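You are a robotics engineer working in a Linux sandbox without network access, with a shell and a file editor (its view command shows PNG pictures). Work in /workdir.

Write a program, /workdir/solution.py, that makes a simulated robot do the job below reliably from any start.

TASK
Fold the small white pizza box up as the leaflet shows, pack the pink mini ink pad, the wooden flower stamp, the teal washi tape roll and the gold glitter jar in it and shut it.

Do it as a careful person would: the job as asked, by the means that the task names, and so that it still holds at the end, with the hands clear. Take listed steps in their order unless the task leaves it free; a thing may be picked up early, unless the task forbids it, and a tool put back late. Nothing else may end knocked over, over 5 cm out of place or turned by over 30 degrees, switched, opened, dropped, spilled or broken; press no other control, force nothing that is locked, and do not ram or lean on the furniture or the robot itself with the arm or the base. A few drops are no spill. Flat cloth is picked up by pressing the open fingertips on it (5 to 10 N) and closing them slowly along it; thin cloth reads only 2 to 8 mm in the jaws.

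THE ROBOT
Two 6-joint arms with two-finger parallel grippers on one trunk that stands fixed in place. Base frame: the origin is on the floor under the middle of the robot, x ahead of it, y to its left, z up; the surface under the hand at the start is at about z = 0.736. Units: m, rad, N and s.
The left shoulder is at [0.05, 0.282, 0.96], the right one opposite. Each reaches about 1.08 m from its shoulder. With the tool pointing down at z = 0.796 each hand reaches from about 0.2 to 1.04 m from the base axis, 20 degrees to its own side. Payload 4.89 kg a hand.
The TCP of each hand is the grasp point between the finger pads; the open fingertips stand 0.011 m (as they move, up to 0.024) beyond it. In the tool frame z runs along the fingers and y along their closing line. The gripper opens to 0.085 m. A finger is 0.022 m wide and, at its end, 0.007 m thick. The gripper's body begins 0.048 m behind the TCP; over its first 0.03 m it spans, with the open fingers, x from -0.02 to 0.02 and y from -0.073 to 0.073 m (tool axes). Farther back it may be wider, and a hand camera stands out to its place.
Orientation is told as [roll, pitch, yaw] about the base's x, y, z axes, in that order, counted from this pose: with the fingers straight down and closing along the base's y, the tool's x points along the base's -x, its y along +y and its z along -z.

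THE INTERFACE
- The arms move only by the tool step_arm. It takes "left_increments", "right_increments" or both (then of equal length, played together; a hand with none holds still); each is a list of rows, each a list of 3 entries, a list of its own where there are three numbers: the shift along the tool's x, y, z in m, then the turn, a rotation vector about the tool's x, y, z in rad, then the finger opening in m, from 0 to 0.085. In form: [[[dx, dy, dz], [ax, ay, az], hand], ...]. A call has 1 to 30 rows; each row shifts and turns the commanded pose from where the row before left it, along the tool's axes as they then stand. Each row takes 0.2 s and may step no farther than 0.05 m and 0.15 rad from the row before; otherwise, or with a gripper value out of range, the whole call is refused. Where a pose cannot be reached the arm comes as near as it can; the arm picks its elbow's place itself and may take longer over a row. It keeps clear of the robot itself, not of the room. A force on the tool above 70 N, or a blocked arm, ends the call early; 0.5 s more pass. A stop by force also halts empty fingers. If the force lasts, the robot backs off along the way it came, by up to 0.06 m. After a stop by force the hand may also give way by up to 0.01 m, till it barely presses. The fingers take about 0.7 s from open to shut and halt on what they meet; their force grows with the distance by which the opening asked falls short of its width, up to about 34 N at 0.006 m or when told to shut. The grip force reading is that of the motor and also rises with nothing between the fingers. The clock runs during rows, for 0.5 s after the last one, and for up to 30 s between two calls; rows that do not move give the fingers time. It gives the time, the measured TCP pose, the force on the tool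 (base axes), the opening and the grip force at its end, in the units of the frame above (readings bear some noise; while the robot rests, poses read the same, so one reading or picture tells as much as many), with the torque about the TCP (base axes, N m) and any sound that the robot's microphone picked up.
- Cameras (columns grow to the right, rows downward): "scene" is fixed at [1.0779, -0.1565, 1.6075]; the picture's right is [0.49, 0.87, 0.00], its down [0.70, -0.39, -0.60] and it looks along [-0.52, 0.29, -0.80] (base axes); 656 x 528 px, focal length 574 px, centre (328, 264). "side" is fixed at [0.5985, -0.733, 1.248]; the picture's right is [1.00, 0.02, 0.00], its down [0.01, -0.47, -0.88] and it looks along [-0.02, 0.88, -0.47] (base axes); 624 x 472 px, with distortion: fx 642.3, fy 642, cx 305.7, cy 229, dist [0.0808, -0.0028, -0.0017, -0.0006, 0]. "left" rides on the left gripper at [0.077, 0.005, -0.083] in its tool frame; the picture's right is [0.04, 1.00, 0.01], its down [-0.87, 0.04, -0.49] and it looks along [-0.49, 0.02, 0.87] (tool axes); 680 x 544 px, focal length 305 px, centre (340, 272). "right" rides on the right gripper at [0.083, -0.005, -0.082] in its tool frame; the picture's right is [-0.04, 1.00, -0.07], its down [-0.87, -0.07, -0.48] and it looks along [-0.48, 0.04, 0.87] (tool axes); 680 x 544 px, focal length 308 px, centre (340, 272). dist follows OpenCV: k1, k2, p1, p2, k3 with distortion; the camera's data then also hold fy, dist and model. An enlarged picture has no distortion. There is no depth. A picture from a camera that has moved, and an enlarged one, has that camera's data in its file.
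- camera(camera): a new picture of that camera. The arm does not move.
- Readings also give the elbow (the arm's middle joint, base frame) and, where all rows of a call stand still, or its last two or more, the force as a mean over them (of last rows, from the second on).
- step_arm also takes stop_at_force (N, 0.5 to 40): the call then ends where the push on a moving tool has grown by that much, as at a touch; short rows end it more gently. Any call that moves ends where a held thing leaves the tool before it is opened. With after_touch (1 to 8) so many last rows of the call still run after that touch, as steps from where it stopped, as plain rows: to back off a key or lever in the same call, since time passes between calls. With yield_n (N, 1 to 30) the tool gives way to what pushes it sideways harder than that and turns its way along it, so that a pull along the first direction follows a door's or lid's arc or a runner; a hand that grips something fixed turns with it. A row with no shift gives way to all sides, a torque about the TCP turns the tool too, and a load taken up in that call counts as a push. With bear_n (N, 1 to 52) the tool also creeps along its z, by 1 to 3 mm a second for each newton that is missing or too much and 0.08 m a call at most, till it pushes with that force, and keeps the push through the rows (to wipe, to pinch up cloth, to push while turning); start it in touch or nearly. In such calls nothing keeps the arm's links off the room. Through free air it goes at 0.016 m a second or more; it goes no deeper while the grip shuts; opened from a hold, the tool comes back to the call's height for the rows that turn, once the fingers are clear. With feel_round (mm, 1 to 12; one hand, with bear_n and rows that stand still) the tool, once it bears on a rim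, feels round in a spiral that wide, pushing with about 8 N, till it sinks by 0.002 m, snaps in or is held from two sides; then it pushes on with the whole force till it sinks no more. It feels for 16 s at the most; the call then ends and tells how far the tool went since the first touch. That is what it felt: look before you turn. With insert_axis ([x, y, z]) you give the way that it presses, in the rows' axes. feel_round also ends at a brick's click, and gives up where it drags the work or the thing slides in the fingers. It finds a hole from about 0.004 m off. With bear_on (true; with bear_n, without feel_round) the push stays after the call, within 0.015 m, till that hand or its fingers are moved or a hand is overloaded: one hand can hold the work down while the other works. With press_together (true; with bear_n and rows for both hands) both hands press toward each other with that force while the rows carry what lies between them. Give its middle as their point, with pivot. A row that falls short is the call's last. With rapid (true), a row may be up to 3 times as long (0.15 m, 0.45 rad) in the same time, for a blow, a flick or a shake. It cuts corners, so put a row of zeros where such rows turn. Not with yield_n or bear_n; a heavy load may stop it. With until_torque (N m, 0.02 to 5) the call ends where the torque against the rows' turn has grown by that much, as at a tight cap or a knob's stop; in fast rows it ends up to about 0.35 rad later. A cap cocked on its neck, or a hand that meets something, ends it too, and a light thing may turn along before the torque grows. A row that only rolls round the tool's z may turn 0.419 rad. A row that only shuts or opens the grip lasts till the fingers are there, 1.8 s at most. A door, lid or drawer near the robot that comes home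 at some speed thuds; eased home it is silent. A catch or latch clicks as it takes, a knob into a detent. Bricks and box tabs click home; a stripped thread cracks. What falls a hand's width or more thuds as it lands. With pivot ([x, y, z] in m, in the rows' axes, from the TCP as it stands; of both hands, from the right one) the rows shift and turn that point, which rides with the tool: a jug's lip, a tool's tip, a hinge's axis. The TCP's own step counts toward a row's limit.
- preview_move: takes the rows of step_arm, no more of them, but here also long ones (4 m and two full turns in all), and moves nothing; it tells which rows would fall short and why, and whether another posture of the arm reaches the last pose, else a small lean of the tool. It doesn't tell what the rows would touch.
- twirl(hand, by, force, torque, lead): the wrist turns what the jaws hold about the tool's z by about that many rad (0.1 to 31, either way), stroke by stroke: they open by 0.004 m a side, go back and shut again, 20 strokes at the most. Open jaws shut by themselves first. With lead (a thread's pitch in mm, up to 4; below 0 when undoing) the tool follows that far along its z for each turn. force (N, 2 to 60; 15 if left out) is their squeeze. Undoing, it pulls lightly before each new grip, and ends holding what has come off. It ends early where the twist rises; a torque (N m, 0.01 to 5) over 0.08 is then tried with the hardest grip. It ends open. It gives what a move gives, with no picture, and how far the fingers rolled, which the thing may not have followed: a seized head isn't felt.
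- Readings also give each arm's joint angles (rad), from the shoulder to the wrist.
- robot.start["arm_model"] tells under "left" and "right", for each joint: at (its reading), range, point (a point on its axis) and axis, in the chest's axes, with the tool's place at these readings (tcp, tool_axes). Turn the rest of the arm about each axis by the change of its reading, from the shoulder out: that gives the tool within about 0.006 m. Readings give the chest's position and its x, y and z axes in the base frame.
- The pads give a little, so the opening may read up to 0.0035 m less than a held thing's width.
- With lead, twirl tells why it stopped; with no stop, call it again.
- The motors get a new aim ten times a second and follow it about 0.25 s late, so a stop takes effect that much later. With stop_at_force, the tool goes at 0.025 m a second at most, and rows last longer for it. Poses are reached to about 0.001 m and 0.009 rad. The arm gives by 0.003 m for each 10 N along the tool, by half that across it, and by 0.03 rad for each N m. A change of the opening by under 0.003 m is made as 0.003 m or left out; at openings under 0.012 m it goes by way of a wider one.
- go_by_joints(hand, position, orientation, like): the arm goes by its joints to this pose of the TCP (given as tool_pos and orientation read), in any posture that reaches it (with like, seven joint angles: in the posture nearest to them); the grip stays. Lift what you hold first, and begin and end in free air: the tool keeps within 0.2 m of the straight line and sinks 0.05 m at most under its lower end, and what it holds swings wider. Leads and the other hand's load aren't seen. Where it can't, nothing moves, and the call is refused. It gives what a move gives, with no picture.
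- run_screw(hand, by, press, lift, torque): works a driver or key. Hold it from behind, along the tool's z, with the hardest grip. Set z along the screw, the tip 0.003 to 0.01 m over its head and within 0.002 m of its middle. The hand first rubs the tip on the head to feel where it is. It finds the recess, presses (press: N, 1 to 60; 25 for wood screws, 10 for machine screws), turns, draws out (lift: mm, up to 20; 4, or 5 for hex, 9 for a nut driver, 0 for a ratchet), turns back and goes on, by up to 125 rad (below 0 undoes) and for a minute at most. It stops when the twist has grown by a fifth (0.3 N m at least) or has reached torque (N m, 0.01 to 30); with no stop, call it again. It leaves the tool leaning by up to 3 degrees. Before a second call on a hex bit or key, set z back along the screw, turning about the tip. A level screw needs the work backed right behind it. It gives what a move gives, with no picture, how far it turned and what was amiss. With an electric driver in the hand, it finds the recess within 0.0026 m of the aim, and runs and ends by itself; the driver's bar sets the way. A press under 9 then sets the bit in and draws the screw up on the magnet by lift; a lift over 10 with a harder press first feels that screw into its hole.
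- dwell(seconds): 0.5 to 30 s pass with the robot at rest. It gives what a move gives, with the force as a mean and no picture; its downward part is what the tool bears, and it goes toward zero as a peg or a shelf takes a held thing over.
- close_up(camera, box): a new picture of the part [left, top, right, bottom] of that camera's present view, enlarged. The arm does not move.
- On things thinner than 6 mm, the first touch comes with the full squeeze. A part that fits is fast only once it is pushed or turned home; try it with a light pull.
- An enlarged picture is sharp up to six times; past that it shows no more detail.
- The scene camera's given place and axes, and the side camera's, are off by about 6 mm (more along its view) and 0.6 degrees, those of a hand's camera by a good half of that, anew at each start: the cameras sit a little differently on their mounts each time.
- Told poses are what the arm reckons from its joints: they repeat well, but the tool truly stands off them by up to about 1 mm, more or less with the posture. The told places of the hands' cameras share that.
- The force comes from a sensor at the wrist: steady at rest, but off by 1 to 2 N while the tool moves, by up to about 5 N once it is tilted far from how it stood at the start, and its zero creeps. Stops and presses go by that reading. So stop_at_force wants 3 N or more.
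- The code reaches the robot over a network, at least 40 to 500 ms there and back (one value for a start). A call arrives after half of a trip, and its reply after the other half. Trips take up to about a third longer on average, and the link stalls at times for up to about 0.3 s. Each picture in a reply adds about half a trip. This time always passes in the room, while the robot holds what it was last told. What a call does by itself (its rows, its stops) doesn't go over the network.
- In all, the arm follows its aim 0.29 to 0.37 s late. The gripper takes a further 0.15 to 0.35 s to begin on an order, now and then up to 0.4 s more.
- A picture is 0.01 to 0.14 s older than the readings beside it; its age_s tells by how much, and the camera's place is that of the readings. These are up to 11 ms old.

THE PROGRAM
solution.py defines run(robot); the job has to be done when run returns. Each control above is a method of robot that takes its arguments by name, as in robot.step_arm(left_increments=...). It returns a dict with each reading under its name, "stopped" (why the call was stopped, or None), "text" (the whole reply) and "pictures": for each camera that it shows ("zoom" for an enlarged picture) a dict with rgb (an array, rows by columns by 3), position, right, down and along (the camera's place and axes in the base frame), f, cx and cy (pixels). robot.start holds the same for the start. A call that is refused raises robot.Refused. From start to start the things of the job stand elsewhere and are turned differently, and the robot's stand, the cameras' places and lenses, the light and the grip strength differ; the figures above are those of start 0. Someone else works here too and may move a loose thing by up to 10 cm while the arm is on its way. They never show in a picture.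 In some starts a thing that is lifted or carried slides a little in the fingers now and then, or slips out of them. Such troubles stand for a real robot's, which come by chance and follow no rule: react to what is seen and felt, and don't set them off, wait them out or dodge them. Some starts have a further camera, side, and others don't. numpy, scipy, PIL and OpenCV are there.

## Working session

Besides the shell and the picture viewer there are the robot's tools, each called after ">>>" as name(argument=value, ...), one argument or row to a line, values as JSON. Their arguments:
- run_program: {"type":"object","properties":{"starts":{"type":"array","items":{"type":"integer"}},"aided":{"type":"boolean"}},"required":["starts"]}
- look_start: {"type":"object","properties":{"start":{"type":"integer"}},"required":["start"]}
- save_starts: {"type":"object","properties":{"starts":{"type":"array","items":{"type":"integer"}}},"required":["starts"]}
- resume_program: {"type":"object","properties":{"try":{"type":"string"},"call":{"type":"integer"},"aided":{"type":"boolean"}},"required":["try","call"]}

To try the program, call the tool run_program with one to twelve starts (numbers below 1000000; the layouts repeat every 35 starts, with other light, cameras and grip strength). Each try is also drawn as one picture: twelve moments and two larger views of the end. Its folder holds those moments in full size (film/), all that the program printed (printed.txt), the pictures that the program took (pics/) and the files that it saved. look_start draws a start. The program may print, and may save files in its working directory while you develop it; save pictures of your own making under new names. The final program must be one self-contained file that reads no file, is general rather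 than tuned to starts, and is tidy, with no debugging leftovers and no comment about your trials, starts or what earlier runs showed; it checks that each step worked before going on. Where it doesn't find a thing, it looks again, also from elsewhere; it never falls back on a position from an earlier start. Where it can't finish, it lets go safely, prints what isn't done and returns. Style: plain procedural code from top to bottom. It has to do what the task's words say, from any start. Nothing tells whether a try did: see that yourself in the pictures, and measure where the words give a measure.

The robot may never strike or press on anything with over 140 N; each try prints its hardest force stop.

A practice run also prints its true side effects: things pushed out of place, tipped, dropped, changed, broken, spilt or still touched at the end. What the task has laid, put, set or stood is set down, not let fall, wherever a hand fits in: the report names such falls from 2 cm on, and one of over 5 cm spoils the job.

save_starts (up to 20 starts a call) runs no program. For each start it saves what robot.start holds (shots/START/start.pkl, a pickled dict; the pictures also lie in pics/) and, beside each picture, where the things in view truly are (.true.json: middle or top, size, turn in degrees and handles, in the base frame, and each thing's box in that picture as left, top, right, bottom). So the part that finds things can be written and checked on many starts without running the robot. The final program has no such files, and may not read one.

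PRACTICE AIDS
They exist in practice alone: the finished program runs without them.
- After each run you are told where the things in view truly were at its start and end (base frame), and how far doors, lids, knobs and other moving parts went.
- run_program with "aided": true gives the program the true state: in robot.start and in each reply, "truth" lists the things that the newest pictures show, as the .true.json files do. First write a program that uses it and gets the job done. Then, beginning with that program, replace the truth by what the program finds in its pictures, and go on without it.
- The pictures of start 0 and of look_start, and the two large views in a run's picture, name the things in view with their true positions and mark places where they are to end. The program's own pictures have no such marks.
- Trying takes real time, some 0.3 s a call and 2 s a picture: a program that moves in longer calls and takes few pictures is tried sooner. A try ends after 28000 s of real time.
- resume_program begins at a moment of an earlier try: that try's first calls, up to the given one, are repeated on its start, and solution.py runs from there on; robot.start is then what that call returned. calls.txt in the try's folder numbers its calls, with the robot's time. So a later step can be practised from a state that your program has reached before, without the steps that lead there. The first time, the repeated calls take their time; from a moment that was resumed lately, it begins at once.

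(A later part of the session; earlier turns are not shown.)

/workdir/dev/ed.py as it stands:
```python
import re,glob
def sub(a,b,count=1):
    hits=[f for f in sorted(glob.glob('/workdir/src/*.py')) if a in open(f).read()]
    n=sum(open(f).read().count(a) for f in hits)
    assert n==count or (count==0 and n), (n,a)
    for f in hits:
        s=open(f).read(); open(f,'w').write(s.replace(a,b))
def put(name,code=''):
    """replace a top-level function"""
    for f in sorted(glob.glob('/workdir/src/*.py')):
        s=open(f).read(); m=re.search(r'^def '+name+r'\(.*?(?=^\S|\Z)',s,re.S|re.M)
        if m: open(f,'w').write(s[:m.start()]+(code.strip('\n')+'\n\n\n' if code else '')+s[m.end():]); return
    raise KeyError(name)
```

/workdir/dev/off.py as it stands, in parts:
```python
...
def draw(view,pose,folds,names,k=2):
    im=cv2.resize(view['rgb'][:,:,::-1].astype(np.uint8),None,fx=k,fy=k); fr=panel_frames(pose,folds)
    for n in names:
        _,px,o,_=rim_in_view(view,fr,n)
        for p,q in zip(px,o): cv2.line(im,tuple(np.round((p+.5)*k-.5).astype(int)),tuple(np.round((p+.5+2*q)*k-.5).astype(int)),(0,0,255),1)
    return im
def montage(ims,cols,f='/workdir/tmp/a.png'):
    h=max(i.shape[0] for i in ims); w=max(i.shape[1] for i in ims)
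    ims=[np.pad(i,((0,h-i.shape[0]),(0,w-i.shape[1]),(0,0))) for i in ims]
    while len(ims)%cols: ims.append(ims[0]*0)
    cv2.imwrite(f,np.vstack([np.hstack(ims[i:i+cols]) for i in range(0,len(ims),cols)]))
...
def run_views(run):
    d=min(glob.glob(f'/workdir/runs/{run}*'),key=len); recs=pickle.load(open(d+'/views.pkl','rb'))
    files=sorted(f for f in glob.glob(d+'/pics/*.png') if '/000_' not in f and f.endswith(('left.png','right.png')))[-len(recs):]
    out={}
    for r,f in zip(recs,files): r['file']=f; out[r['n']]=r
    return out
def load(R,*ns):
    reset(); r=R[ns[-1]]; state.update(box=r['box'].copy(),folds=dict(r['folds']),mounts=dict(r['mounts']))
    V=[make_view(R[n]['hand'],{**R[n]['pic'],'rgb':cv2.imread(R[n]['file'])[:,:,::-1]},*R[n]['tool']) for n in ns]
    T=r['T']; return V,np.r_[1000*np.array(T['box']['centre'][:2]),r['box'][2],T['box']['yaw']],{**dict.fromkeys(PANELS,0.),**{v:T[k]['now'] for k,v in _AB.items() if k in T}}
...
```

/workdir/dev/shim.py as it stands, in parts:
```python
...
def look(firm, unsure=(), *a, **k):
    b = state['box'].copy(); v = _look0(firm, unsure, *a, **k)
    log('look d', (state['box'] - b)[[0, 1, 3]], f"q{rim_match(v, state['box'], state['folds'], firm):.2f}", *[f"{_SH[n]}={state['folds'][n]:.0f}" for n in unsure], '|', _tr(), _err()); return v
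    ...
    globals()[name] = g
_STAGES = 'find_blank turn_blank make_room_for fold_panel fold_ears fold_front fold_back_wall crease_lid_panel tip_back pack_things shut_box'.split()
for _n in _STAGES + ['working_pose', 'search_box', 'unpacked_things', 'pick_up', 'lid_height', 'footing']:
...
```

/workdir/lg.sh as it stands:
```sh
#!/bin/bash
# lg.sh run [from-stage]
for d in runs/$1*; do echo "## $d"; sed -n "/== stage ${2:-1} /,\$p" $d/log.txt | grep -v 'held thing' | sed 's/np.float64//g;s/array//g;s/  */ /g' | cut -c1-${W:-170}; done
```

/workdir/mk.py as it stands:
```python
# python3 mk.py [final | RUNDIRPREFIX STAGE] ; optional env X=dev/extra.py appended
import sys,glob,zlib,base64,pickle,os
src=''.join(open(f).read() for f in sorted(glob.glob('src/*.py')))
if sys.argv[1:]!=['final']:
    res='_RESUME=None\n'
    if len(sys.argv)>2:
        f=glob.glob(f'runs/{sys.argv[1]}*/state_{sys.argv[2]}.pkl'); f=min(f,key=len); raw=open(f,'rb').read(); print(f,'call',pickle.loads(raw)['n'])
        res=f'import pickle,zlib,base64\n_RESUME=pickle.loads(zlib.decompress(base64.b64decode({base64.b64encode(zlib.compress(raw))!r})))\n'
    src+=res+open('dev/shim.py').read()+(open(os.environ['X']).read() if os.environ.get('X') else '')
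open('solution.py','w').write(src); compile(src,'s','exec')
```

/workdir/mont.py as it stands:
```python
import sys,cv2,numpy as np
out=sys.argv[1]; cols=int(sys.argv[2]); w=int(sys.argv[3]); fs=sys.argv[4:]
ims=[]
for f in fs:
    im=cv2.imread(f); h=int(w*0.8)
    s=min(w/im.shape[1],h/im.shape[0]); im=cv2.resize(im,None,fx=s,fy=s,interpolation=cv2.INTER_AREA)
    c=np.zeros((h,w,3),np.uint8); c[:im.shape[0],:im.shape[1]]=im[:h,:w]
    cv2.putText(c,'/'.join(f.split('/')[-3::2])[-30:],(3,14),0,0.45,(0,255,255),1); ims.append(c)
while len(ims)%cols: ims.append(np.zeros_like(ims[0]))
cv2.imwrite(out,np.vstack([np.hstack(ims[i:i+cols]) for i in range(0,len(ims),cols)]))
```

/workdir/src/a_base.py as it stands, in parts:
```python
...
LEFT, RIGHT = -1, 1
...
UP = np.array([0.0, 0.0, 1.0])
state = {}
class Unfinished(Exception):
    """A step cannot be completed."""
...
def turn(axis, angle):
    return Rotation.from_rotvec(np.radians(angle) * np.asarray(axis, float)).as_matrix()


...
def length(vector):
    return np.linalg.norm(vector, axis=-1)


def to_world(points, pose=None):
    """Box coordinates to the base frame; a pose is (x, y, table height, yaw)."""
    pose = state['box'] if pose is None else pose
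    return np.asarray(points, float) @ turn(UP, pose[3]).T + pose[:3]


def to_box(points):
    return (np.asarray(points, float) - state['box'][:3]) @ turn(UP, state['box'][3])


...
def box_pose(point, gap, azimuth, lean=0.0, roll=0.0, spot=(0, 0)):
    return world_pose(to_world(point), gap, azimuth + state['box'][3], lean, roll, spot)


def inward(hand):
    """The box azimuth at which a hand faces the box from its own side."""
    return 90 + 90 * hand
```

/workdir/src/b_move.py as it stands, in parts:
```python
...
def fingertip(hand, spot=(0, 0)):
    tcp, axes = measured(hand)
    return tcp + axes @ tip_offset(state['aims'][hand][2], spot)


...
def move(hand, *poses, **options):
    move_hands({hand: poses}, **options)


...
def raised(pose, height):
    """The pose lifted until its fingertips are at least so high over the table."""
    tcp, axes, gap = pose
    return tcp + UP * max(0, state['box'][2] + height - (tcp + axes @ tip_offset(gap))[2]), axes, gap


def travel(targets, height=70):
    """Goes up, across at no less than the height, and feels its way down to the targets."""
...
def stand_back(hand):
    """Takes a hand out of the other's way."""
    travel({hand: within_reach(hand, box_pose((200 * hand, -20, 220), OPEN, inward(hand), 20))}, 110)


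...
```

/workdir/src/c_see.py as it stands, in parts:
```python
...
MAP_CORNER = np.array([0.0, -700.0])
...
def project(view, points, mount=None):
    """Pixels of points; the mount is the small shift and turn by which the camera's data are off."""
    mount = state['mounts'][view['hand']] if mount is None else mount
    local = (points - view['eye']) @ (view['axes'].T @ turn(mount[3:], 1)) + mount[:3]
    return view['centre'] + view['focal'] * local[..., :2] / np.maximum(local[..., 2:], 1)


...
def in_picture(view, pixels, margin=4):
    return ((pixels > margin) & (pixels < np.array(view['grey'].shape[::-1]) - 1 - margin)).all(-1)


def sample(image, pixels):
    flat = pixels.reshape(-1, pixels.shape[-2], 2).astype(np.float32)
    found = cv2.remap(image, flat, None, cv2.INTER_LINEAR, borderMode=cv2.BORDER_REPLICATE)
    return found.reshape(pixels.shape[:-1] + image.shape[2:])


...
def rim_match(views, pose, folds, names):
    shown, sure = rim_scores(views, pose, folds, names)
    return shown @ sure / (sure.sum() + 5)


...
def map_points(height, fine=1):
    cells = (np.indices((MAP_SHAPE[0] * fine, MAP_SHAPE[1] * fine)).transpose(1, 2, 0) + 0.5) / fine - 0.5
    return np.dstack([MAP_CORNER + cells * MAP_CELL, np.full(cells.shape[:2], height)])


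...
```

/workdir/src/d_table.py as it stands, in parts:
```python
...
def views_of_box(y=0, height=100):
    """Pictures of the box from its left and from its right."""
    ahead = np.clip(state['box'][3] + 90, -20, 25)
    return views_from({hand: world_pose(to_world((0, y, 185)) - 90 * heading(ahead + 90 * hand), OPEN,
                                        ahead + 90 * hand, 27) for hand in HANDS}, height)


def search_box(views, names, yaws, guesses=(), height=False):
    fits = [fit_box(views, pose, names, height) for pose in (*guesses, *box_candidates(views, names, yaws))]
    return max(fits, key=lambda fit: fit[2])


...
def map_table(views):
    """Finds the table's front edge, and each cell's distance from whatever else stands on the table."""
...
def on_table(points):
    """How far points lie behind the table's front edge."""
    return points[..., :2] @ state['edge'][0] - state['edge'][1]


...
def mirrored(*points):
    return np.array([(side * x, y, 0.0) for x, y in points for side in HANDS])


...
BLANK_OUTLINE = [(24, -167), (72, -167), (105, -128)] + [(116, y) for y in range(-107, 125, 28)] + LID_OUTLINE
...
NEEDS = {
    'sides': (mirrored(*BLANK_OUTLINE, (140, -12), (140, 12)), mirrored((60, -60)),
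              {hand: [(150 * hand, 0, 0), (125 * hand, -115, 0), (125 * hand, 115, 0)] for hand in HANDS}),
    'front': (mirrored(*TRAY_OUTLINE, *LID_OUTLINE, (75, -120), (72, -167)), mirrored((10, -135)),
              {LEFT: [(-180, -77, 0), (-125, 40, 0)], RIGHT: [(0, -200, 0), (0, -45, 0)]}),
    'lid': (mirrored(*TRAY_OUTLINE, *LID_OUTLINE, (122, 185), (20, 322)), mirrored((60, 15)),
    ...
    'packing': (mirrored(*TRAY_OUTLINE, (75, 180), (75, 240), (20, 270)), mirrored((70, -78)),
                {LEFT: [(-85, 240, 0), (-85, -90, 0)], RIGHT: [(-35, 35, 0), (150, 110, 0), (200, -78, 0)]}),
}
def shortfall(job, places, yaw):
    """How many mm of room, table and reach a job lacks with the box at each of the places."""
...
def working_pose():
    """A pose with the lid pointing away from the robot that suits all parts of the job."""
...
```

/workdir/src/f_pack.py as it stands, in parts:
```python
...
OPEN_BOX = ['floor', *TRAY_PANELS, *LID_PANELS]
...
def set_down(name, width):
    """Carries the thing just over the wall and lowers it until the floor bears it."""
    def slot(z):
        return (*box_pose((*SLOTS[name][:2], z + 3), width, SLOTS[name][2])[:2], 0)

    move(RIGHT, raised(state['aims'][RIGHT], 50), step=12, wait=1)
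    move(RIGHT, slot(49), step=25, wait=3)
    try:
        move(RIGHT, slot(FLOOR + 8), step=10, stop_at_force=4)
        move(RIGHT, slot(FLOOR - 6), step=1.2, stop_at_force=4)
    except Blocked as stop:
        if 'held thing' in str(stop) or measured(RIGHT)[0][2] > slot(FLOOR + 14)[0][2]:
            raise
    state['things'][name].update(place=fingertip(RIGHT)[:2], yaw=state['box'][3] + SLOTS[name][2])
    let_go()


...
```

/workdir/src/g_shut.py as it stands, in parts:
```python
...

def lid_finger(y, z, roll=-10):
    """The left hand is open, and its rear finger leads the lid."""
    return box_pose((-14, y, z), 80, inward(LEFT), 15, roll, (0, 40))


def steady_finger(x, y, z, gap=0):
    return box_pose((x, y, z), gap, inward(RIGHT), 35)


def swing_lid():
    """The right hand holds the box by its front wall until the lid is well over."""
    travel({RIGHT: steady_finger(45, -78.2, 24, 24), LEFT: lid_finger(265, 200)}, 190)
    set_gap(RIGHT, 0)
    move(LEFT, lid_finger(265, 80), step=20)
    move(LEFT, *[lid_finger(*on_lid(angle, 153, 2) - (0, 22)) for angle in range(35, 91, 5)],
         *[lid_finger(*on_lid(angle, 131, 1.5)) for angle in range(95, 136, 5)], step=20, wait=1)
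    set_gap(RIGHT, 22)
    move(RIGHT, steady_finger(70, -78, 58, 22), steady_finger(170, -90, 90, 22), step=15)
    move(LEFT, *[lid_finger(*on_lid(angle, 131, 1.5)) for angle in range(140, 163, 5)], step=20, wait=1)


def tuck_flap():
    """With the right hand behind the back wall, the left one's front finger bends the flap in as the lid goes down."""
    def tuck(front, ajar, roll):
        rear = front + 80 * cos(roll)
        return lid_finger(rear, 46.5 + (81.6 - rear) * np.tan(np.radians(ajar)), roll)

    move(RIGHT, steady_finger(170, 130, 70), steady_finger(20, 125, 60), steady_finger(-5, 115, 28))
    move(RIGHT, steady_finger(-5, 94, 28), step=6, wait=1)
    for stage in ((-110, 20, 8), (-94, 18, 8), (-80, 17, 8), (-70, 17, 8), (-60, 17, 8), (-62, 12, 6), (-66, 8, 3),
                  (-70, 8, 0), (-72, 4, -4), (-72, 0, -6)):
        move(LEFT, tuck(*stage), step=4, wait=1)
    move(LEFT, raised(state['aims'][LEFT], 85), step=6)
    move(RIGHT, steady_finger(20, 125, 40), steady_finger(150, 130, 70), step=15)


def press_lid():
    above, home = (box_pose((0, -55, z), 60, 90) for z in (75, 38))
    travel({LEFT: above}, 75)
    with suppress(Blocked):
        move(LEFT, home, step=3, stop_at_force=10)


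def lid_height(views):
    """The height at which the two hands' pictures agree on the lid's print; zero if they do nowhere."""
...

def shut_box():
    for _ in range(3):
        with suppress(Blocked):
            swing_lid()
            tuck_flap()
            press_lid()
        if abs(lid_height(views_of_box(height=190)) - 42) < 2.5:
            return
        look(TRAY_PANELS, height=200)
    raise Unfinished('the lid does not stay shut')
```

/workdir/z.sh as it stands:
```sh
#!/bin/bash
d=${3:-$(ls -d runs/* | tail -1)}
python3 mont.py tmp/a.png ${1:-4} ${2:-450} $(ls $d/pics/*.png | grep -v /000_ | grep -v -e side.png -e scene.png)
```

View /workdir/runs/048_start22/film.png

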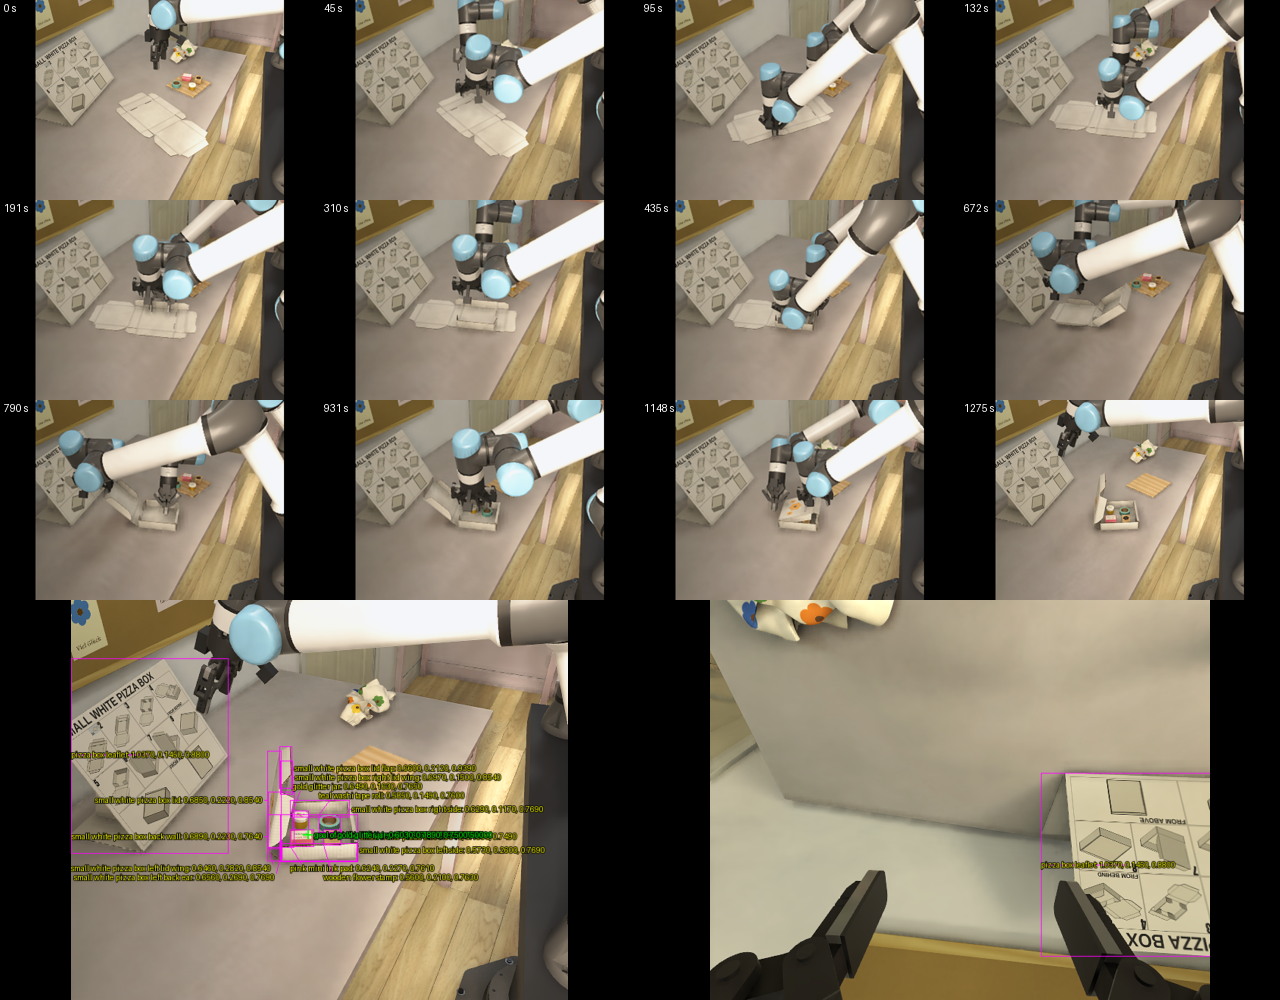

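```bash
cd /workdir && cat > tr.sh <<'E'
#!/bin/bash
# tr.sh run from to [keep-regex]
awk -v a=$2 -v b=$3 '$1>=a && $1<=b' runs/$1*/trace.txt | python3 -c "
import sys,re
keep='${4:-BW|LID|FLAP}'
for l in sys.stdin:
    l=re.sub(r' ([A-Z]+)-?\d+(?= )',lambda m: m.group(0) if re.fullmatch(keep,m.group(1)) else '',l)
    l=re.sub(r'(-?\d+\.\d*)',lambda m:str(round(float(m.group(1)))) if '$FINE'=='' else m.group(1),l)
    print(re.sub(r' +',' ',l).replace('[ ','[').replace(' ]',']').replace(' t0','').strip())"
E
chmod +x tr.sh; ./tr.sh 048 417 438; sed 's/  */ /g' runs/041*/printed.txt | cut -c1-200 | head -14
```

```text
417 l[-17 226 208] F[-1 2 0] g80 r[52 -79 201] F[-1 1 1] g24 FLAP58 true [0 0 2] y-81
418 l[-16 226 206] F[-1 2 0] g80 r[45 -78 24] F[0 0 1] g24 FLAP58 true [0 0 2] y-81
419 r[44 -78 24] F[0 0 1] g10 FLAP58 true [-1 1 2] y-81
420 l[-16 226 87] F[-1 3 1] g80 FLAP82 true [-1 1 2] y-81
421 l[-16 -49 141] F[-1 2 0] g80 LID44 FLAP59 true [-1 1 2] y-81
422 r[44 -78 24] F[0 0 1] g22 LID44 FLAP59 true [-1 0 2] y-81
423 r[169 -89 91] F[0 0 0] g22 LID44 FLAP59 true [-1 -1 2] y-81
424 l[-17 -79 94] F[-1 2 1] g80 LID70 FLAP59 true [-1 -2 2] y-80
425 r[-6 115 29] F[0 0 1] g0 BW91 LID70 FLAP59 true [-1 -2 2] y-80
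426 r[-7 94 28] F[0 1 1] g0 BW91 LID70 FLAP59 true [-1 -2 2] y-80
427 l[-13 -70 83] F[0 1 0] g80 BW90 LID68 FLAP59 true [-1 -2 2] y-80
428 l[-14 -54 73] F[0 0 0] g80 BW90 LID70 FLAP59 true [-1 -2 2] y-80
429 l[-12 -39 68] F[0 -2 4] g83 BW88 LID71 FLAP78 true [-1 -2 2] y-80
430 l[-13 -30 64] F[1 -2 2] g82 BW88 LID72 FLAP100 true [-1 -2 2] y-81
431 l[-13 -21 61] F[-1 -2 2] g82 BW87 LID74 FLAP116 true [-1 -2 2] y-81
432 l[-12 -20 60] F[-1 -4 3] g82 r[-5 95 28] F[-2 4 0] g0 BW88 LID73 FLAP118 true [0 -2 2] y-81
433 l[-13 -21 59] F[2 -2 7] g84 BW88 LID73 FLAP117 true [-1 -2 2] y-81
434 l[-13 -24 58] F[1 0 10] g84 BW90 LID73 FLAP114 true [-1 -2 2] y-81
435 l[-14 -29 59] F[-2 -1 7] g82 BW89 LID78 FLAP106 true [-1 -2 2] y-81
436 l[-15 -31 58] F[-1 -2 8] g83 BW88 LID81 FLAP99 true [-1 -2 2] y-81
437 l[-15 -31 56] F[-1 -3 12] g84 BW88 LID83 FLAP96 true [-1 -2 2] y-82
438 l[-15 -34 79] F[-1 1 0] g78 BW87 LID74 FLAP73 true [0 -2 2] y-81
(-110, 20, 8) l[-11.9 -70.5 82.6] F[-0.3 -0.6 0. ] r[-6.4 95.2 27. ] F[0.3 0.3 0.7] BW90 IW100 LID67 FLAP58 LW95 [-1. -7. 2.] t0
(-94, 18, 8) l[-11.6 -55. 72.5] F[-0.6 -0.9 0.4] r[-6.3 95.2 27.1] F[ 0.4 -0. 0.7] BW90 IW100 LID69 FLAP58 LW95 [-1. -7. 2.] t0
(-80, 17, 8) l[-11.3 -40.6 66.2] F[-1. -1.7 1.6] r[-6.2 95.6 27. ] F[0.6 1.5 0. ] BW89 IW100 LID76 FLAP89 LW95 [ 0. -1. 2.] t0
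(-70, 17, 8) l[-12. -31. 63.5] F[-0.4 -3.1 0. ] r[-6.2 95.8 27. ] F[0.8 2. 0.2] BW89 IW100 LID75 FLAP97 LW95 [ 0. -1. 2.] t0
(-60, 17, 8) l[-11.8 -22.4 60.4] F[-0.9 -7. 1.2] r[-6. 96.9 26.9] F[0.9 5.8 0.3] BW89 IW100 LID76 FLAP113 LW95 [-0. 1. 2.] t0
(-62, 12, 6) l[-11.9 -23.7 56.5] F[-1.5 -7.5 2.5] r[-5.9 97. 26.9] F[1.1 6.2 0.5] BW89 IW100 LID77 FLAP111 LW95 [-0. 1. 2.] t0
(-66, 8, 3) l[-13.1 -25.8 56.7] F[-2.5 -3.6 6.6] r[-5.9 95.6 27. ] F[1.6 3. 0.9] BW90 IW100 LID76 FLAP108 LW95 [-1. -0. 2.] t0
(-80, 7, 0) l[-13.3 -37.5 58.7] F[-0.2 1.3 4.4] r[-6.2 95.2 27.1] F[0.3 0.3 1.3] BW91 IW100 LID76 FLAP105 LW95 [ -1. -10. 2.] t0
(-100, 4, -5) l[-13. -59.9 56.1] F[-0.4 -0.4 1.8] r[-6.3 95. 27.1] F[0.4 0.2 1.2] BW90 IW100 LID84 FLAP94 LW95 [ -0. -28. 2.] t0
(-120, 0, -8) l[-13.5 -80. 51. ] F[0.9 0.1 1.9] r[-6.3 95. 27. ] F[ 0.4 -0. 1. ] BW90 IW100 LID90 FLAP91 LW95 [ -1. -45. 2.] t0
end BW90 IW100 LID90 FLAP90 LW95 RW95 [ -1. -45. 2.] t0
end BW90 IW100 LID90 FLAP90 LW95 RW95 [ -1. -45. 2.] t0
```

```bash
cd /workdir && python3 - <<'E'
import sys; sys.path.insert(0,'dev')
from ed import *
put('lid_finger','''
def lid_finger(y, z, roll=-10, gap=80):
    """The left hand is open, and its rear finger leads the lid."""
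    return box_pose((-14, y, z), gap, inward(LEFT), 15, roll, (0, gap / 2))
''')
put('tuck_flap','''
def tuck_flap():
    """With the right hand behind the back wall, the left one's front finger bends the flap in as the lid goes down."""
    def tuck(y, ajar, roll, gap):
        return lid_finger(y, 45.5 + (81.6 - y) * np.tan(np.radians(ajar)), roll, gap)

    move(RIGHT, steady_finger(170, 130, 70), steady_finger(20, 125, 60), steady_finger(-5, 115, 28))
    move(RIGHT, steady_finger(-5, 94, 28), step=6, wait=1)
    for stage in ((-36, 15, 17, 80), (-36, 15, 17, 60), (-8, 15, 17, 60), (-8, 11, 14, 60), (-8, 7, 9, 60),
                  (-8, 5, 5, 75), (-8, -2, -4, 75)):
        move(LEFT, tuck(*stage), step=3, wait=2)
    move(LEFT, raised(state['aims'][LEFT], 85), step=6)
    move(RIGHT, steady_finger(20, 125, 40), steady_finger(150, 130, 70), step=15)
''')
put('press_lid','''
def press_lid():
    above, home = (box_pose((0, -45, z), 60, 90) for z in (75, 38))
    travel({LEFT: above}, 120)
    move(LEFT, home, step=3, stop_at_force=12)
''')
put('shut_box','''
def shut_box():
    height = 0
    for _ in range(4):
        with suppress(Blocked):
            if height:
                stand_back(RIGHT)
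                press_lid()
            else:
                swing_lid()
                tuck_flap()
        height = lid_height(views_of_box(height=190))
        if abs(height - 42) < 2.5:
            return
        if not height:
            state['folds'].update(back=51, lid=51)
            look(OPEN_BOX, height=200)
    raise Unfinished('the lid does not stay shut')
''')
sub("lid_finger(265, 80)","lid_finger(265, 88)")
sub("(-85, -90, 0)","(-80, -135, 0)")
sub("""    move(RIGHT, slot(49), step=25, wait=3)
""","""    x, y, _ = to_box(fingertip(RIGHT))
    if y > 60:
        move(RIGHT, (state['aims'][RIGHT][0] + turn(UP, state['box'][3]) @ (max(170 - x, 0), 30 - y, 0),
                     *state['aims'][RIGHT][1:]), step=25)
    move(RIGHT, slot(49), step=25, wait=3)
""")
E
cat > tmp/l1.py <<'E'
exec(open('dev/off.py').read())
R=run_views('048_start22'); V,tp,tf=load(R,451,452)
state['folds'].update(back=51,lid=51,flap=35)
p,f,q=search_box(V,OPEN_BOX,state['box'][3]+np.arange(-60,61,3),[state['box']]); print(p,tp,q,{k:round(v) for k,v in f.items()})
for n in OPEN_BOX+['front','top','inner']: print(n,round(rim_match(V,p,f,[n]),2),end='; ')
montage([draw(v,p,f,OPEN_BOX,1) for v in V],2)
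E
python3 tmp/l1.py;  python3 mk.py 048_start22 17
```

```text
[601.86 188.76 746.92 -68.6 ] [601.   189.   746.92 -69.  ] 0.6807843284318376 {'floor': 0, 'front': 90, 'top': 80, 'inner': 99, 'back': 51, 'lid': 51, 'flap': 35, ('side', -1): 88, ('side', 1): 88, ('front ear', -1): 82, ('front ear', 1): 82, ('back ear', -1): 84, ('back ear', 1): 83, ('wing', -1): 98, ('wing', 1): 94}
floor 0.69; ('side', -1) 0.36; ('side', 1) 0.67; ('back ear', -1) 0.67; ('back ear', 1) 0.51; back 0.66; lid 0.11; flap 0.0; ('wing', -1) 0.71; ('wing', 1) 0.76; front 0.65; top 0.29; inner 0.46; runs/048_start22/state_17.pkl call 416
```

>>> resume_program(
  try="048_start22",
  call=416,
  aided=true,
)

```text
start 22: the program ran to its end; ended at 1170 s after 24 calls; force stops 0; side effects: none; picture: runs/049_start22/film.png
truly, at the start (base frame, m): small white pizza box middle [0.645, 0.168, 0.749], turned 57.0 degrees; pink mini ink pad middle [0.557, -0.166, 0.766], turned -176.0 degrees; small white pizza box inside top [0.644, 0.169, 0.75], turned 57.0 degrees; wooden flower stamp middle [0.492, -0.156, 0.769], turned -90.0 degrees; teal washi tape roll middle [0.593, -0.082, 0.765], turned 54.0 degrees; gold glitter jar middle [0.508, -0.08, 0.77], turned 126.0 degrees; flowered tea towel middle [0.653, -0.485, 0.769], its own corners [[0.658, -0.335, 0.748], [0.709, -0.47, 0.75], [0.586, -0.557, 0.749], [0.673, -0.486, 0.811]], 22% lying open; small white pizza box back wall middle [0.56, 0.222, 0.749], turned to -0.0 degrees (shut 90.0, open 0.0); small white pizza box left back ear middle [0.509, 0.141, 0.749], turned to 0.0 degrees (shut 90.0, open 0.0); small white pizza box left side middle [0.593, 0.087, 0.749], turned to 0.0 degrees (shut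 90.0, open 0.0); small white pizza box right back ear middle [0.612, 0.303, 0.749], turned to 0.0 degrees (shut 90.0, open 0.0); small white pizza box right side middle [0.697, 0.249, 0.749], turned to 0.0 degrees (shut 90.0, open 0.0); small white pizza box lid middle [0.479, 0.274, 0.749], turned to 0.0 degrees (shut 90.0, open 0.0); small goods board middle [0.536, -0.124, 0.752], turned 159.0 degrees; small white pizza box front wall middle [0.73, 0.113, 0.749], turned to -0.0 degrees (shut 90.0, open 0.0); small white pizza box left lid wing middle [0.43, 0.203, 0.749], turned to 0.0 degrees (shut 90.0, open 0.0)
truly, at the end (base frame, m): small white pizza box middle [0.592, 0.186, 0.749], turned -81.0 degrees; pink mini ink pad middle [0.622, 0.219, 0.761], turned -171.0 degrees; small white pizza box inside top [0.594, 0.186, 0.75], turned -81.0 degrees; wooden flower stamp middle [0.555, 0.215, 0.763], turned -81.0 degrees; teal washi tape roll middle [0.569, 0.151, 0.76], turned 13.0 degrees; gold glitter jar middle [0.634, 0.152, 0.765], turned 175.0 degrees; small white pizza box right lid wing middle [0.608, 0.116, 0.773], turned to 93.8 degrees (shut 90.0, open 0.0); small white pizza box left lid wing middle [0.585, 0.256, 0.773], turned to 95.6 degrees (shut 90.0, open 0.0); small white pizza box right side middle [0.604, 0.11, 0.769], turned to 89.0 degrees (shut 90.0, open 0.0); small white pizza box left side middle [0.58, 0.261, 0.769], turned to 89.0 degrees (shut 90.0, open 0.0); small white pizza box lid middle [0.599, 0.187, 0.787], turned to 93.5 degrees (shut 90.0, open 0.0); small white pizza box left back ear middle [0.661, 0.252, 0.769], turned to 89.6 degrees (shut 90.0, open 0.0); small white pizza box right back ear middle [0.678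, 0.144, 0.769], turned to 89.6 degrees (shut 90.0, open 0.0); small white pizza box wall top middle [0.515, 0.173, 0.789], turned to 76.8 degrees (shut 90.0, open 0.0); small white pizza box lid flap middle [0.523, 0.174, 0.772], turned to 85.8 degrees (shut 90.0, open 0.0); small white pizza box inner wall middle [0.518, 0.174, 0.77], turned to 101.9 degrees (shut 90.0, open 0.0)
truly, parts that move: small white pizza box back wall turns from 90 (shut) to 0 (open) degrees: -0 at the start, -0 to 90.6 on the way, 86.8 at the end; small white pizza box left back ear turns from 90 (shut) to 0 (open) degrees: 0 at the start, 0 to 90 on the way, 89.6 at the end; small white pizza box left side turns from 90 (shut) to 0 (open) degrees: 0 at the start, 0 to 89 on the way, 89 at the end; small white pizza box right back ear turns from 90 (shut) to 0 (open) degrees: 0 at the start, 0 to 90.1 on the way, 89.6 at the end; small white pizza box right side turns from 90 (shut) to 0 (open) degrees: 0 at the start, 0 to 89 on the way, 89 at the end; small white pizza box lid turns from 90 (shut) to 0 (open) degrees: 0 at the start, 0 to 93.5 on the way, 93.5 at the end; small white pizza box front wall turns from 90 (shut) to 0 (open) degrees: -0 at the start, -0 to 89.7 on the way, 89.4 at the end; small white pizza box left lid wing turns from 90 (shut) to 0 (open) degrees: 0 at the start, 0 to 96 on the way, 95.6 at the end
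```

```bash
cd /workdir && ./lg.sh 049 17; ./tr.sh 049 420 440; ./z.sh 2 680 runs/049_start22; ls runs/049_start22/pics | tail -3;  python3 mont.py tmp/a.png 2 680 $(ls runs/049_start22/pics/*.png | tail -2)
```

```text
## runs/049_start22
[416 1111s] == stage 17 shut_box () [596.5 185.2 746.9 -81.4]
[440 1169s] lid_height 42.0
420 l[-16 226 95] F[-1 2 1] g80 FLAP72 true [0 0 2] y-81
421 l[-16 -50 141] F[-1 2 0] g80 LID45 FLAP59 true [-1 1 2] y-81
422 r[44 -78 24] F[0 0 1] g22 LID45 FLAP59 true [0 0 2] y-81
423 r[169 -88 90] F[-1 0 1] g22 LID44 FLAP59 true [-1 0 2] y-81
424 l[-16 -80 94] F[-2 2 1] g80 LID70 FLAP59 true [-1 -1 2] y-81
425 r[-7 116 28] F[0 1 1] g0 BW91 LID70 FLAP59 true [-1 -1 2] y-81
426 r[-7 95 28] F[0 0 1] g0 BW91 LID70 FLAP59 true [-1 -1 2] y-81
427 l[-12 -74 66] F[0 1 0] g80 BW91 LID74 FLAP59 true [-1 -1 2] y-81
428 l[-14 -66 75] F[1 0 -1] g60 BW90 LID74 FLAP59 true [-1 -1 2] y-81
429 l[-12 -38 61] F[-1 -2 0] g61 BW88 LID77 FLAP106 true [-1 -1 2] y-81
430 l[-13 -37 57] F[1 -4 2] g62 BW87 LID80 FLAP107 true [-1 -1 2] y-81
431 l[-13 -39 54] F[0 -5 3] g62 BW87 LID84 FLAP103 true [-1 -1 2] y-81
432 l[-13 -45 47] F[-1 2 1] g76 BW86 LID87 FLAP89 true [-2 -4 2] y-81
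433 l[-15 -45 47] F[0 1 2] g76 BW87 LID93 FLAP86 true [-2 -4 2] y-81
434 l[-16 -45 85] F[-1 1 -1] g76 BW87 LID94 FLAP86 true [-2 -4 2] y-81
435 r[148 132 70] F[-1 0 0] g0 LID94 FLAP86 true [-2 -4 2] y-81
436 l[-89 0 187] F[-1 1 -1] g85 r[83 2 178] F[-1 0 0] g85 LID94 FLAP86 true [-2 -4 2] y-81
437 l[-90 0 186] F[-1 1 -1] g85 r[90 -1 185] F[-1 0 1] g85 LID94 FLAP86 true [-2 -4 2] y-81
438 LID94 FLAP86 true [-2 -4 2] y-81
500_left.png
501_right.json
501_right.png
```

View /workdir/tmp/a.png

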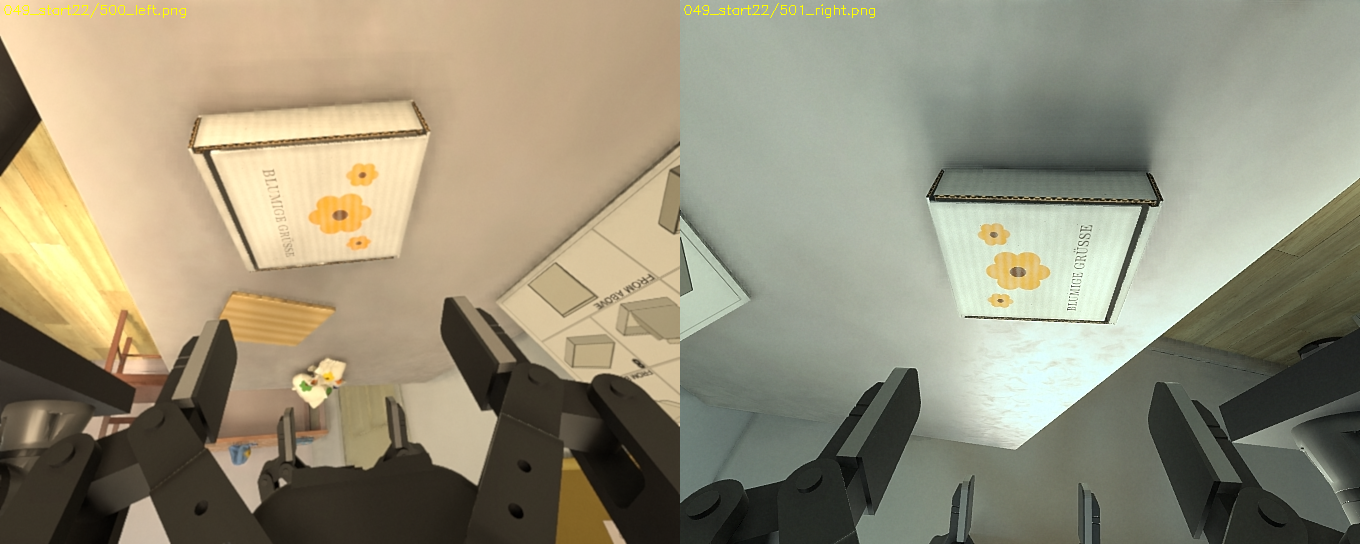

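```bash
cd /workdir
python3 - <<'E'
import sys; sys.path.insert(0,'dev')
from ed import *
sub("(-8, 5, 5, 75), (-8, -2, -4, 75)):","(-10, 5, 5, 75), (-14, -2, -4, 75), (-20, -3, -5, 75)):")
E
for s in 13 22 31; do echo $s; grep -A9 'stage 2 ' runs/046_start$s/log.txt | sed 's/  */ /g' | cut -c1-110 | sed '/stage 3/,$d'; done; FINE=1 ./tr.sh 046_start13 24 31 X; FINE=1 ./tr.sh 046_start22 24 45 X | grep -v g8[45];  FINE=1 ./tr.sh 046_start31 24 58 X | grep -v g8[45]
```

```text
13
[27 44s] == stage 2 turn_blank () [ 782.1 181.4 730.1 -140.4]
[27 44s] working_pose [622.1 69.4 730.1 -70. ]
[37 69s] look d [ 0.4 1.3 -0.4] q0.86 | true [ 0.5 -0.3 2.9] y-79 t0
[46 86s] look d [0.8 4.1 0.3] q0.85 | true [ 0.5 -0.1 2.9] y-70 t0
22
[24 46s] == stage 2 turn_blank () [645.9 168.1 746.9 57.2]
[24 46s] working_pose [597.9 184.1 746.9 -82. ]
[34 72s] search_box (array([706.9, 105.6, 746.9, 22.4]), np.float64(0.8727137878281866))
[38 78s] look d [ 89.3 -50.8 37.2] q0.93 | true [-0.6 0.7 2.1] y23 t0
[48 106s] look d [1.6 3.7 0.6] q0.92 | true [-0.2 -0.5 2.1] y-81 t0
31
[26 46s] == stage 2 turn_blank () [803.9 173. 749.4 -16.5]
[26 46s] working_pose [667.9 125. 749.4 -90. ]
[36 71s] search_box (array([736.1, 120.4, 749.4, -56.3]), np.float64(0.8920353985298874))
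[41 78s] look d [ 56.5 -10. 24.4] q0.87 | true [ 0.4 -0.2 0.6] y-56 t0
[51 99s] search_box (array([690.1, 110.1, 749.4, -76.9]), np.float64(0.8640255479468644))
[51 99s] look d [ 15.8 -15.3 8.9] q0.86 | true [1.3 0.6 1.6] y-77 t0
[60 117s] look d [-0.2 -2.6 0.8] q0.91 | true [0.4 0.3 0.6] y-89 t0
24 l[-78.4 -14.8 184.3] F[0.7 -0.6 -0.3] g84.8 r[77.8 74.9 184.5] F[-0.4 1. -0.7] g85.2 true [-1.9 0.4 2.9] y-140
25 true [-1.9 0.4 2.9] y-140
28 l[-87.4 -143.9 103.5] F[-0.2 0.4 -0.3] g0.0 r[106.6 138.5 103.5] F[-0. 0.1 -0.1] g0.0 true [0.3 0.2 2.9] y-140
29 l[-88.1 -144.5 8.] F[-0.2 -0.1 0.] g0.0 r[106.7 138.3 7.8] F[0.1 -0.1 0.5] g0.0 true [0.3 0.2 2.9] y-140
30 l[-87.9 -144.5 0.9] F[-0.6 0.1 0.2] g0.0 r[106.5 138.5 1.1] F[0.2 0.4 0.6] g0.0 true [0.3 0.2 2.9] y-140
31 l[177.8 -175.5 0.9] F[0.2 -2.8 -0.1] g0.0 r[92.8 143.2 1.1] F[-0.2 3.4 0.3] g0.0 true [127.9 -19.7 2.9] y-92
25 l[107.2 139.3 103.2] F[0.3 -0.3 -0.4] g0.0 r[-87.4 -144.4 103.5] F[0.1 0.6 -0.1] g0.0 true [-0.6 0.7 2.1] y57
26 l[106.6 139.2 8.1] F[0.4 -0.6 0.] g0.0 r[-87. -144.5 8.7] F[-0.4 0. 0.3] g0.0 true [-0.6 0.7 2.1] y57
27 l[106.9 139. 0.5] F[0.2 -0.3 0.] g0.0 r[-87. -144.2 1.2] F[0.1 0.3 -0.1] g0.0 true [-0.6 0.7 2.1] y57
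28 l[139.5 -32.3 3.2] F[2.1 3.2 7.9] g0.0 r[-185.4 45.2 1.6] F[-0. -0.5 -1.] g0.0 true [-21.2 -74.4 2.1] y23
29 l[136.6 -38.1 3.3] F[2.1 2.7 6.6] g0.0 r[-184.9 53.5 1.8] F[0.2 -0.1 -0.5] g0.0 true [-23.8 -79.6 2.1] y23
30 l[141.9 -45.4 3.3] F[-1.3 1.4 3.4] g0.0 r[-189.2 55.6 4.2] F[0.9 0.1 -0.5] g0.0 true [-19.7 -84.1 2.1] y23
32 true [98.4 -26.2 2.1] y23
36 true [-0.7 0.7 2.1] y23
39 l[-106.6 139.7 102.8] F[0.9 -0.3 0.2] g0.0 r[84.8 -143.5 103.8] F[0. 0. 0.2] g0.0 true [-0.6 0.7 2.1] y23
40 l[-106.8 139.6 8.1] F[0.3 0.2 0.] g0.0 r[85.4 -144. 8.1] F[0.6 -0.2 0.4] g0.0 true [-0.6 0.7 2.1] y23
41 l[-107.1 139.5 0.7] F[0.1 -0.2 0.] g0.0 r[85.4 -144.1 0.4] F[-0.4 0.6 0.6] g0.0 true [-0.6 0.7 2.1] y23
42 l[37.2 220.1 0.4] F[-0. 1. 1.4] g0.0 r[-154. -49.6 0.8] F[-0.1 -0.7 -0.7] g0.0 true [-52.5 79.5 2.1] y-46
43 l[83.6 177.3 0.7] F[2.2 0.7 0.] g0.0 r[-227.4 68.1 0.7] F[-1.5 -0.2 -0.5] g0.0 true [-70.7 114. 2.1] y-82
44 l[89.4 185.2 2.7] F[-0.1 -0.2 -0.1] g0.0 r[-231.9 65.4 3.] F[0.8 1.1 -0.2] g0.0 true [-68.2 117.3 2.1] y-81
24 true [0.5 3.3 0.6] y-17
27 l[-107.4 139.8 103.3] F[0.2 0.4 0.3] g0.0 r[86.9 -144.3 102.9] F[0.7 -0.1 0.4] g0.0 true [0.1 0. 0.6] y-17
28 l[-107.6 139.7 8.] F[0.2 0.2 0.4] g0.0 r[87. -144.5 8.4] F[-0.1 -0.4 0.5] g0.0 true [0.1 0. 0.6] y-17
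29 l[-107.5 139.6 0.9] F[0.1 0.2 0.3] g0.0 r[87. -144.2 0.7] F[0. -0.5 0.5] g0.0 true [0.1 0. 0.6] y-17
30 l[-36.6 82.7 3.3] F[-2.1 3.9 7.4] g0.0 r[-180.9 -214.7 1.1] F[0.5 -0. 0.3] g0.0 true [-47.8 -67.3 0.6] y-53
31 l[-30.1 72.5 3.1] F[-1.7 3.7 7.8] g0.0 r[-197.2 -212.4 0.3] F[0.5 -0.6 0.] g0.0 true [-49.9 -74.2 0.6] y-56
32 l[-30.2 79.9 3.2] F[0.3 -1.7 3.7] g0.0 r[-199.2 -216.9 3.] F[-0. 0.1 0.] g0.0 true [-50.1 -70.1 0.6] y-56
34 true [19.4 54.2 0.6] y-56
39 true [0.3 -0.3 0.6] y-56
42 l[-107.4 139.1 102.9] F[-0.2 -0.1 0.1] g0.0 r[86.2 -144.8 103.5] F[0.4 0.3 0.6] g0.0 true [0.4 -0.2 0.6] y-56
43 l[-107.6 139. 7.8] F[0.1 0.2 0.2] g0.0 r[87. -144.7 7.7] F[0.2 -0.1 0.5] g0.0 true [0.4 -0.2 0.6] y-56
44 l[-107.5 138.8 1.] F[0.1 0.2 0.5] g0.0 r[87.4 -144.3 0.1] F[0.3 0.4 0.8] g0.0 true [0.4 -0.2 0.6] y-56
45 l[-60. 116.4 2.4] F[-2.3 0.7 5.] g0.0 r[-34. -211.9 1.5] F[1.4 0.4 2.6] g0.0 true [-15.3 -43.7 1.2] y-77 t1
46 l[-65.7 123.9 2.2] F[0.1 0.4 -0.1] g0.0 r[-31.9 -217.2 2.6] F[-0.3 0.3 0.3] g0.0 true [-15.3 -43.7 1.6] y-77
49 true [17.6 15.5 1.6] y-77
52 l[-107.9 138.3 102.1] F[0.1 0.2 0.3] g0.0 r[108.5 137.6 102.7] F[0. 0.1 0.3] g0.0 true [1.3 0.6 1.6] y-77
53 l[-108. 138.3 7.9] F[-0. 0.3 0.4] g0.0 r[108.8 137.7 8.3] F[0. 0.5 0.9] g0.0 true [1.3 0.6 1.6] y-77
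54 l[-107.8 138.3 0.3] F[-0.1 0.1 0.6] g0.0 r[108.8 137.6 0.7] F[0. -0.3 0.6] g0.0 true [1.3 0.6 1.6] y-77
55 l[-86.7 133. 0.3] F[-0.3 0.2 0.3] g0.0 r[107.4 91.4 1.8] F[-0.7 0.8 2.2] g0.0 true [-17.8 -19.6 0.6] y-89
56 l[-94.5 139.1 2.5] F[0.4 0.1 0.4] g0.0 r[117.1 92.9 2.8] F[0.2 -0.3 0.3] g0.0 true [-16.6 -18.8 0.6] y-89
58 true [3. 0.1 0.6] y-89
```

```bash
cd /workdir && cat > tmp/m1.py <<'E'
exec(open('dev/off.py').read())
ims=[]
for run in sys.argv[1:]:
    R=run_views(run); ns=sorted(R); V,tp,tf=load(R,*ns[:6]); state['box']=R[ns[6]]['box'].copy()
    map_table(V); P=map_points(state['box'][2],2); acc=0; w=1e-15
    for v in V:
        px=project(v,P); k=in_picture(v,px)/length(P-v['eye'])**8; acc=acc+sample(v['rgb'],px)*k[...,None]*1e20; w=w+k*1e20
    im=(acc/w[...,None])[:,:,::-1].astype(np.uint8).copy()
    room=cv2.resize(state['room'],None,fx=2,fy=2); im[abs(room)<3]=(0,0,255); im[abs(on_table(P))<2]=(255,0,0)
    g=working_pose(); print(run,g,[round(shortfall(j,g,g[3])) for j in NEEDS])
    for p in to_world(mirrored(*BLANK_OUTLINE),g): cv2.circle(im,tuple(((p[:2]-MAP_CORNER)/2)[::-1].astype(int)),2,(0,160,0),-1)
    ims.append(cv2.resize(im[60:620,60:640][::-1,::-1],None,fx=.7,fy=.7,interpolation=cv2.INTER_AREA))
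montage(ims,4)
E
python3 tmp/m1.py 046_start13 046_start22 046_start3 046_start31
```

```text
046_start13 [612.33 116.11 730.12 -74.  ] [0, 37, 0, 16]
046_start22 [602.18 179.44 746.92 -82.  ] [0, 0, 0, 0]
046_start3 [421.03 113.94 739.42 -86.  ] [0, 0, 0, 0]
046_start31 [674.57 122.02 749.42 -86.  ] [0, 51, 163, 15]
```

View /workdir/tmp/a.png

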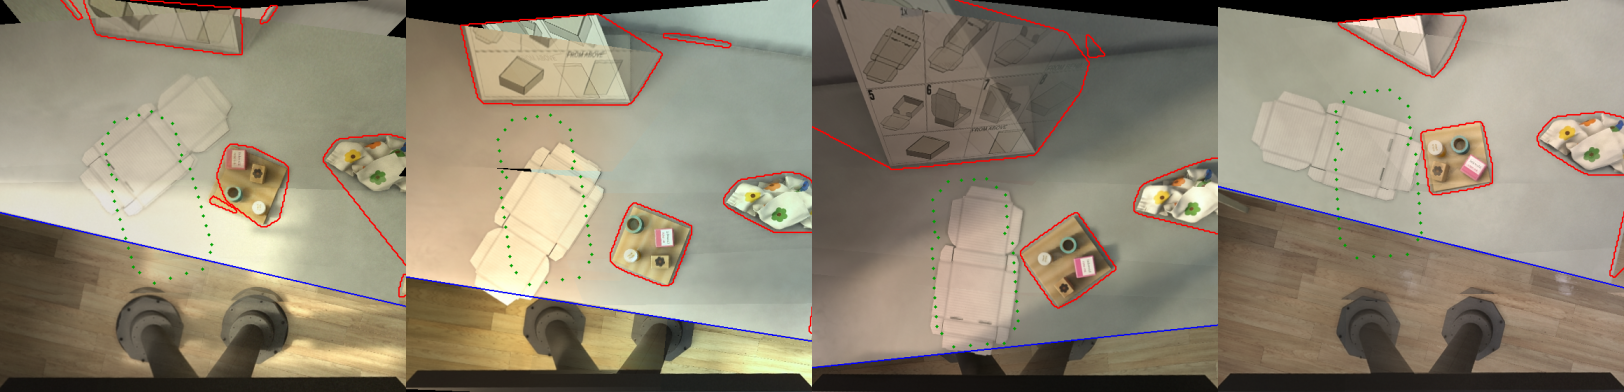

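```bash
cd /workdir && W=150 ./lg.sh 046_start31 7; ./tr.sh 046_start31 222 246 'BW|LID' | grep -v g85
```

```text
## runs/046_start31
[153 367s] == stage 7 make_room_for ('front', ['floor', 'fro [672.9 119.2 749.4 -89.3]
[163 391s] look d [-1.1 0.4 -0.2] q0.92 | LS85 RS84 LBE81 RBE80 LFE80 RFE80 true [0.5 0.2 0.6] y-90 t0
[163 391s] == stage 8 fold_front () [727.8 119.5 749.4 -89.5]
[176 421s] look d [ 4.4 1.5 -0.2] q0.88 IW=30 | LS85 RS84 LBE81 RBE80 LFE80 RFE80 IW27 true [ 0.1 -0.2 0.6] y-90 t0
[201 479s] >> ['heard: click, click']
[208 487s] look d [ 1.6 -0.8 -0.2] q0.91 LS=89 RS=89 LBE=82 RBE=82 | LS88 RS88 LBE80 RBE80 LFE90 RFE90 FW89 WT79 IW99 true [ 0.2 -0.8 0.6] y-90 t0
[208 487s] == stage 9 make_room_for ('lid', ['back', 'lid', [733.8 120.2 749.4 -89.9]
[219 514s] look d [-0.5 1.2 -0. ] q0.92 | LS90 RS88 LBE80 RBE80 LFE90 RFE90 FW89 WT79 IW99 true [-0.5 -0.3 0.6] y-90 t0
[219 514s] == stage 10 fold_back_wall () [589.3 185.5 749.4 -89.9]
[240 583s] look d [ 0.2 0.1 -0.5] q0.82 BW=38 | LS88 RS88 LBE83 RBE82 LFE90 BW37 true [-0.4 -0.5 0.6] y-90 t0
[253 608s] look d [ 2.6 0.6 -0.1] q0.82 BW=35 | LS88 RS88 LBE82 RBE82 LFE90 RFE90 BW34 true [ 0.2 -0.1 0.6] y-91 t0
[267 634s] look d [ 2.2 0.4 -0.2] q0.81 BW=34 | LS88 RS88 LBE82 RBE81 LFE90 RFE90 BW33 true [-0.5 -0.3 0.6] y-91 t0
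[280 659s] look d [ 1.7 -0.1 -0. ] q0.83 BW=33 | LS88 RS88 LBE81 RBE81 LFE90 RFE90 BW32 true [-0.5 -0. 0.6] y-91 t0
222 l[0 206 8] F[0 -6 23] g0 true [0 0 1] y-90
223 r[0 -63 76] F[-1 1 0] g70 true [0 0 1] y-90
224 r[0 -62 12] F[-1 1 0] g70 true [0 0 1] y-90
225 r[-1 -47 12] F[-1 -4 0] g71 true [0 1 1] y-90
226 r[0 22 146] F[-2 -1 2] g70 BW42 LID10 true [0 1 7] y-90 t52
227 r[0 -39 75] F[0 1 1] g70 true [0 0 1] y-90 t14
228 r[0 -62 84] F[-1 1 1] g70 BW14 true [0 0 1] y-90 t14
229 r[0 -39 47] F[-2 0 1] g70 true [0 1 1] y-90 t14
230 r[0 145 155] F[-1 0 0] g70 BW86 LID15 true [0 2 10] y-90 t101
231 BW86 LID15 true [0 2 10] y-90 t101
232 r[0 -18 158] F[-1 0 0] g70 BW40 true [0 1 1] y-90 t41
234 BW37 true [0 0 1] y-90
238 BW37 true [0 0 1] y-90
241 l[-6 206 182] F[-1 1 0] g0 BW37 true [0 0 1] y-90
242 l[0 205 14] F[-1 1 0] g0 BW36 true [0 1 1] y-90 t36
243 l[0 205 8] F[0 -6 23] g0 BW36 true [0 1 2] y-90 t36
244 r[9 -27 177] F[-1 1 1] g70 BW36 true [0 1 2] y-90 t36
```

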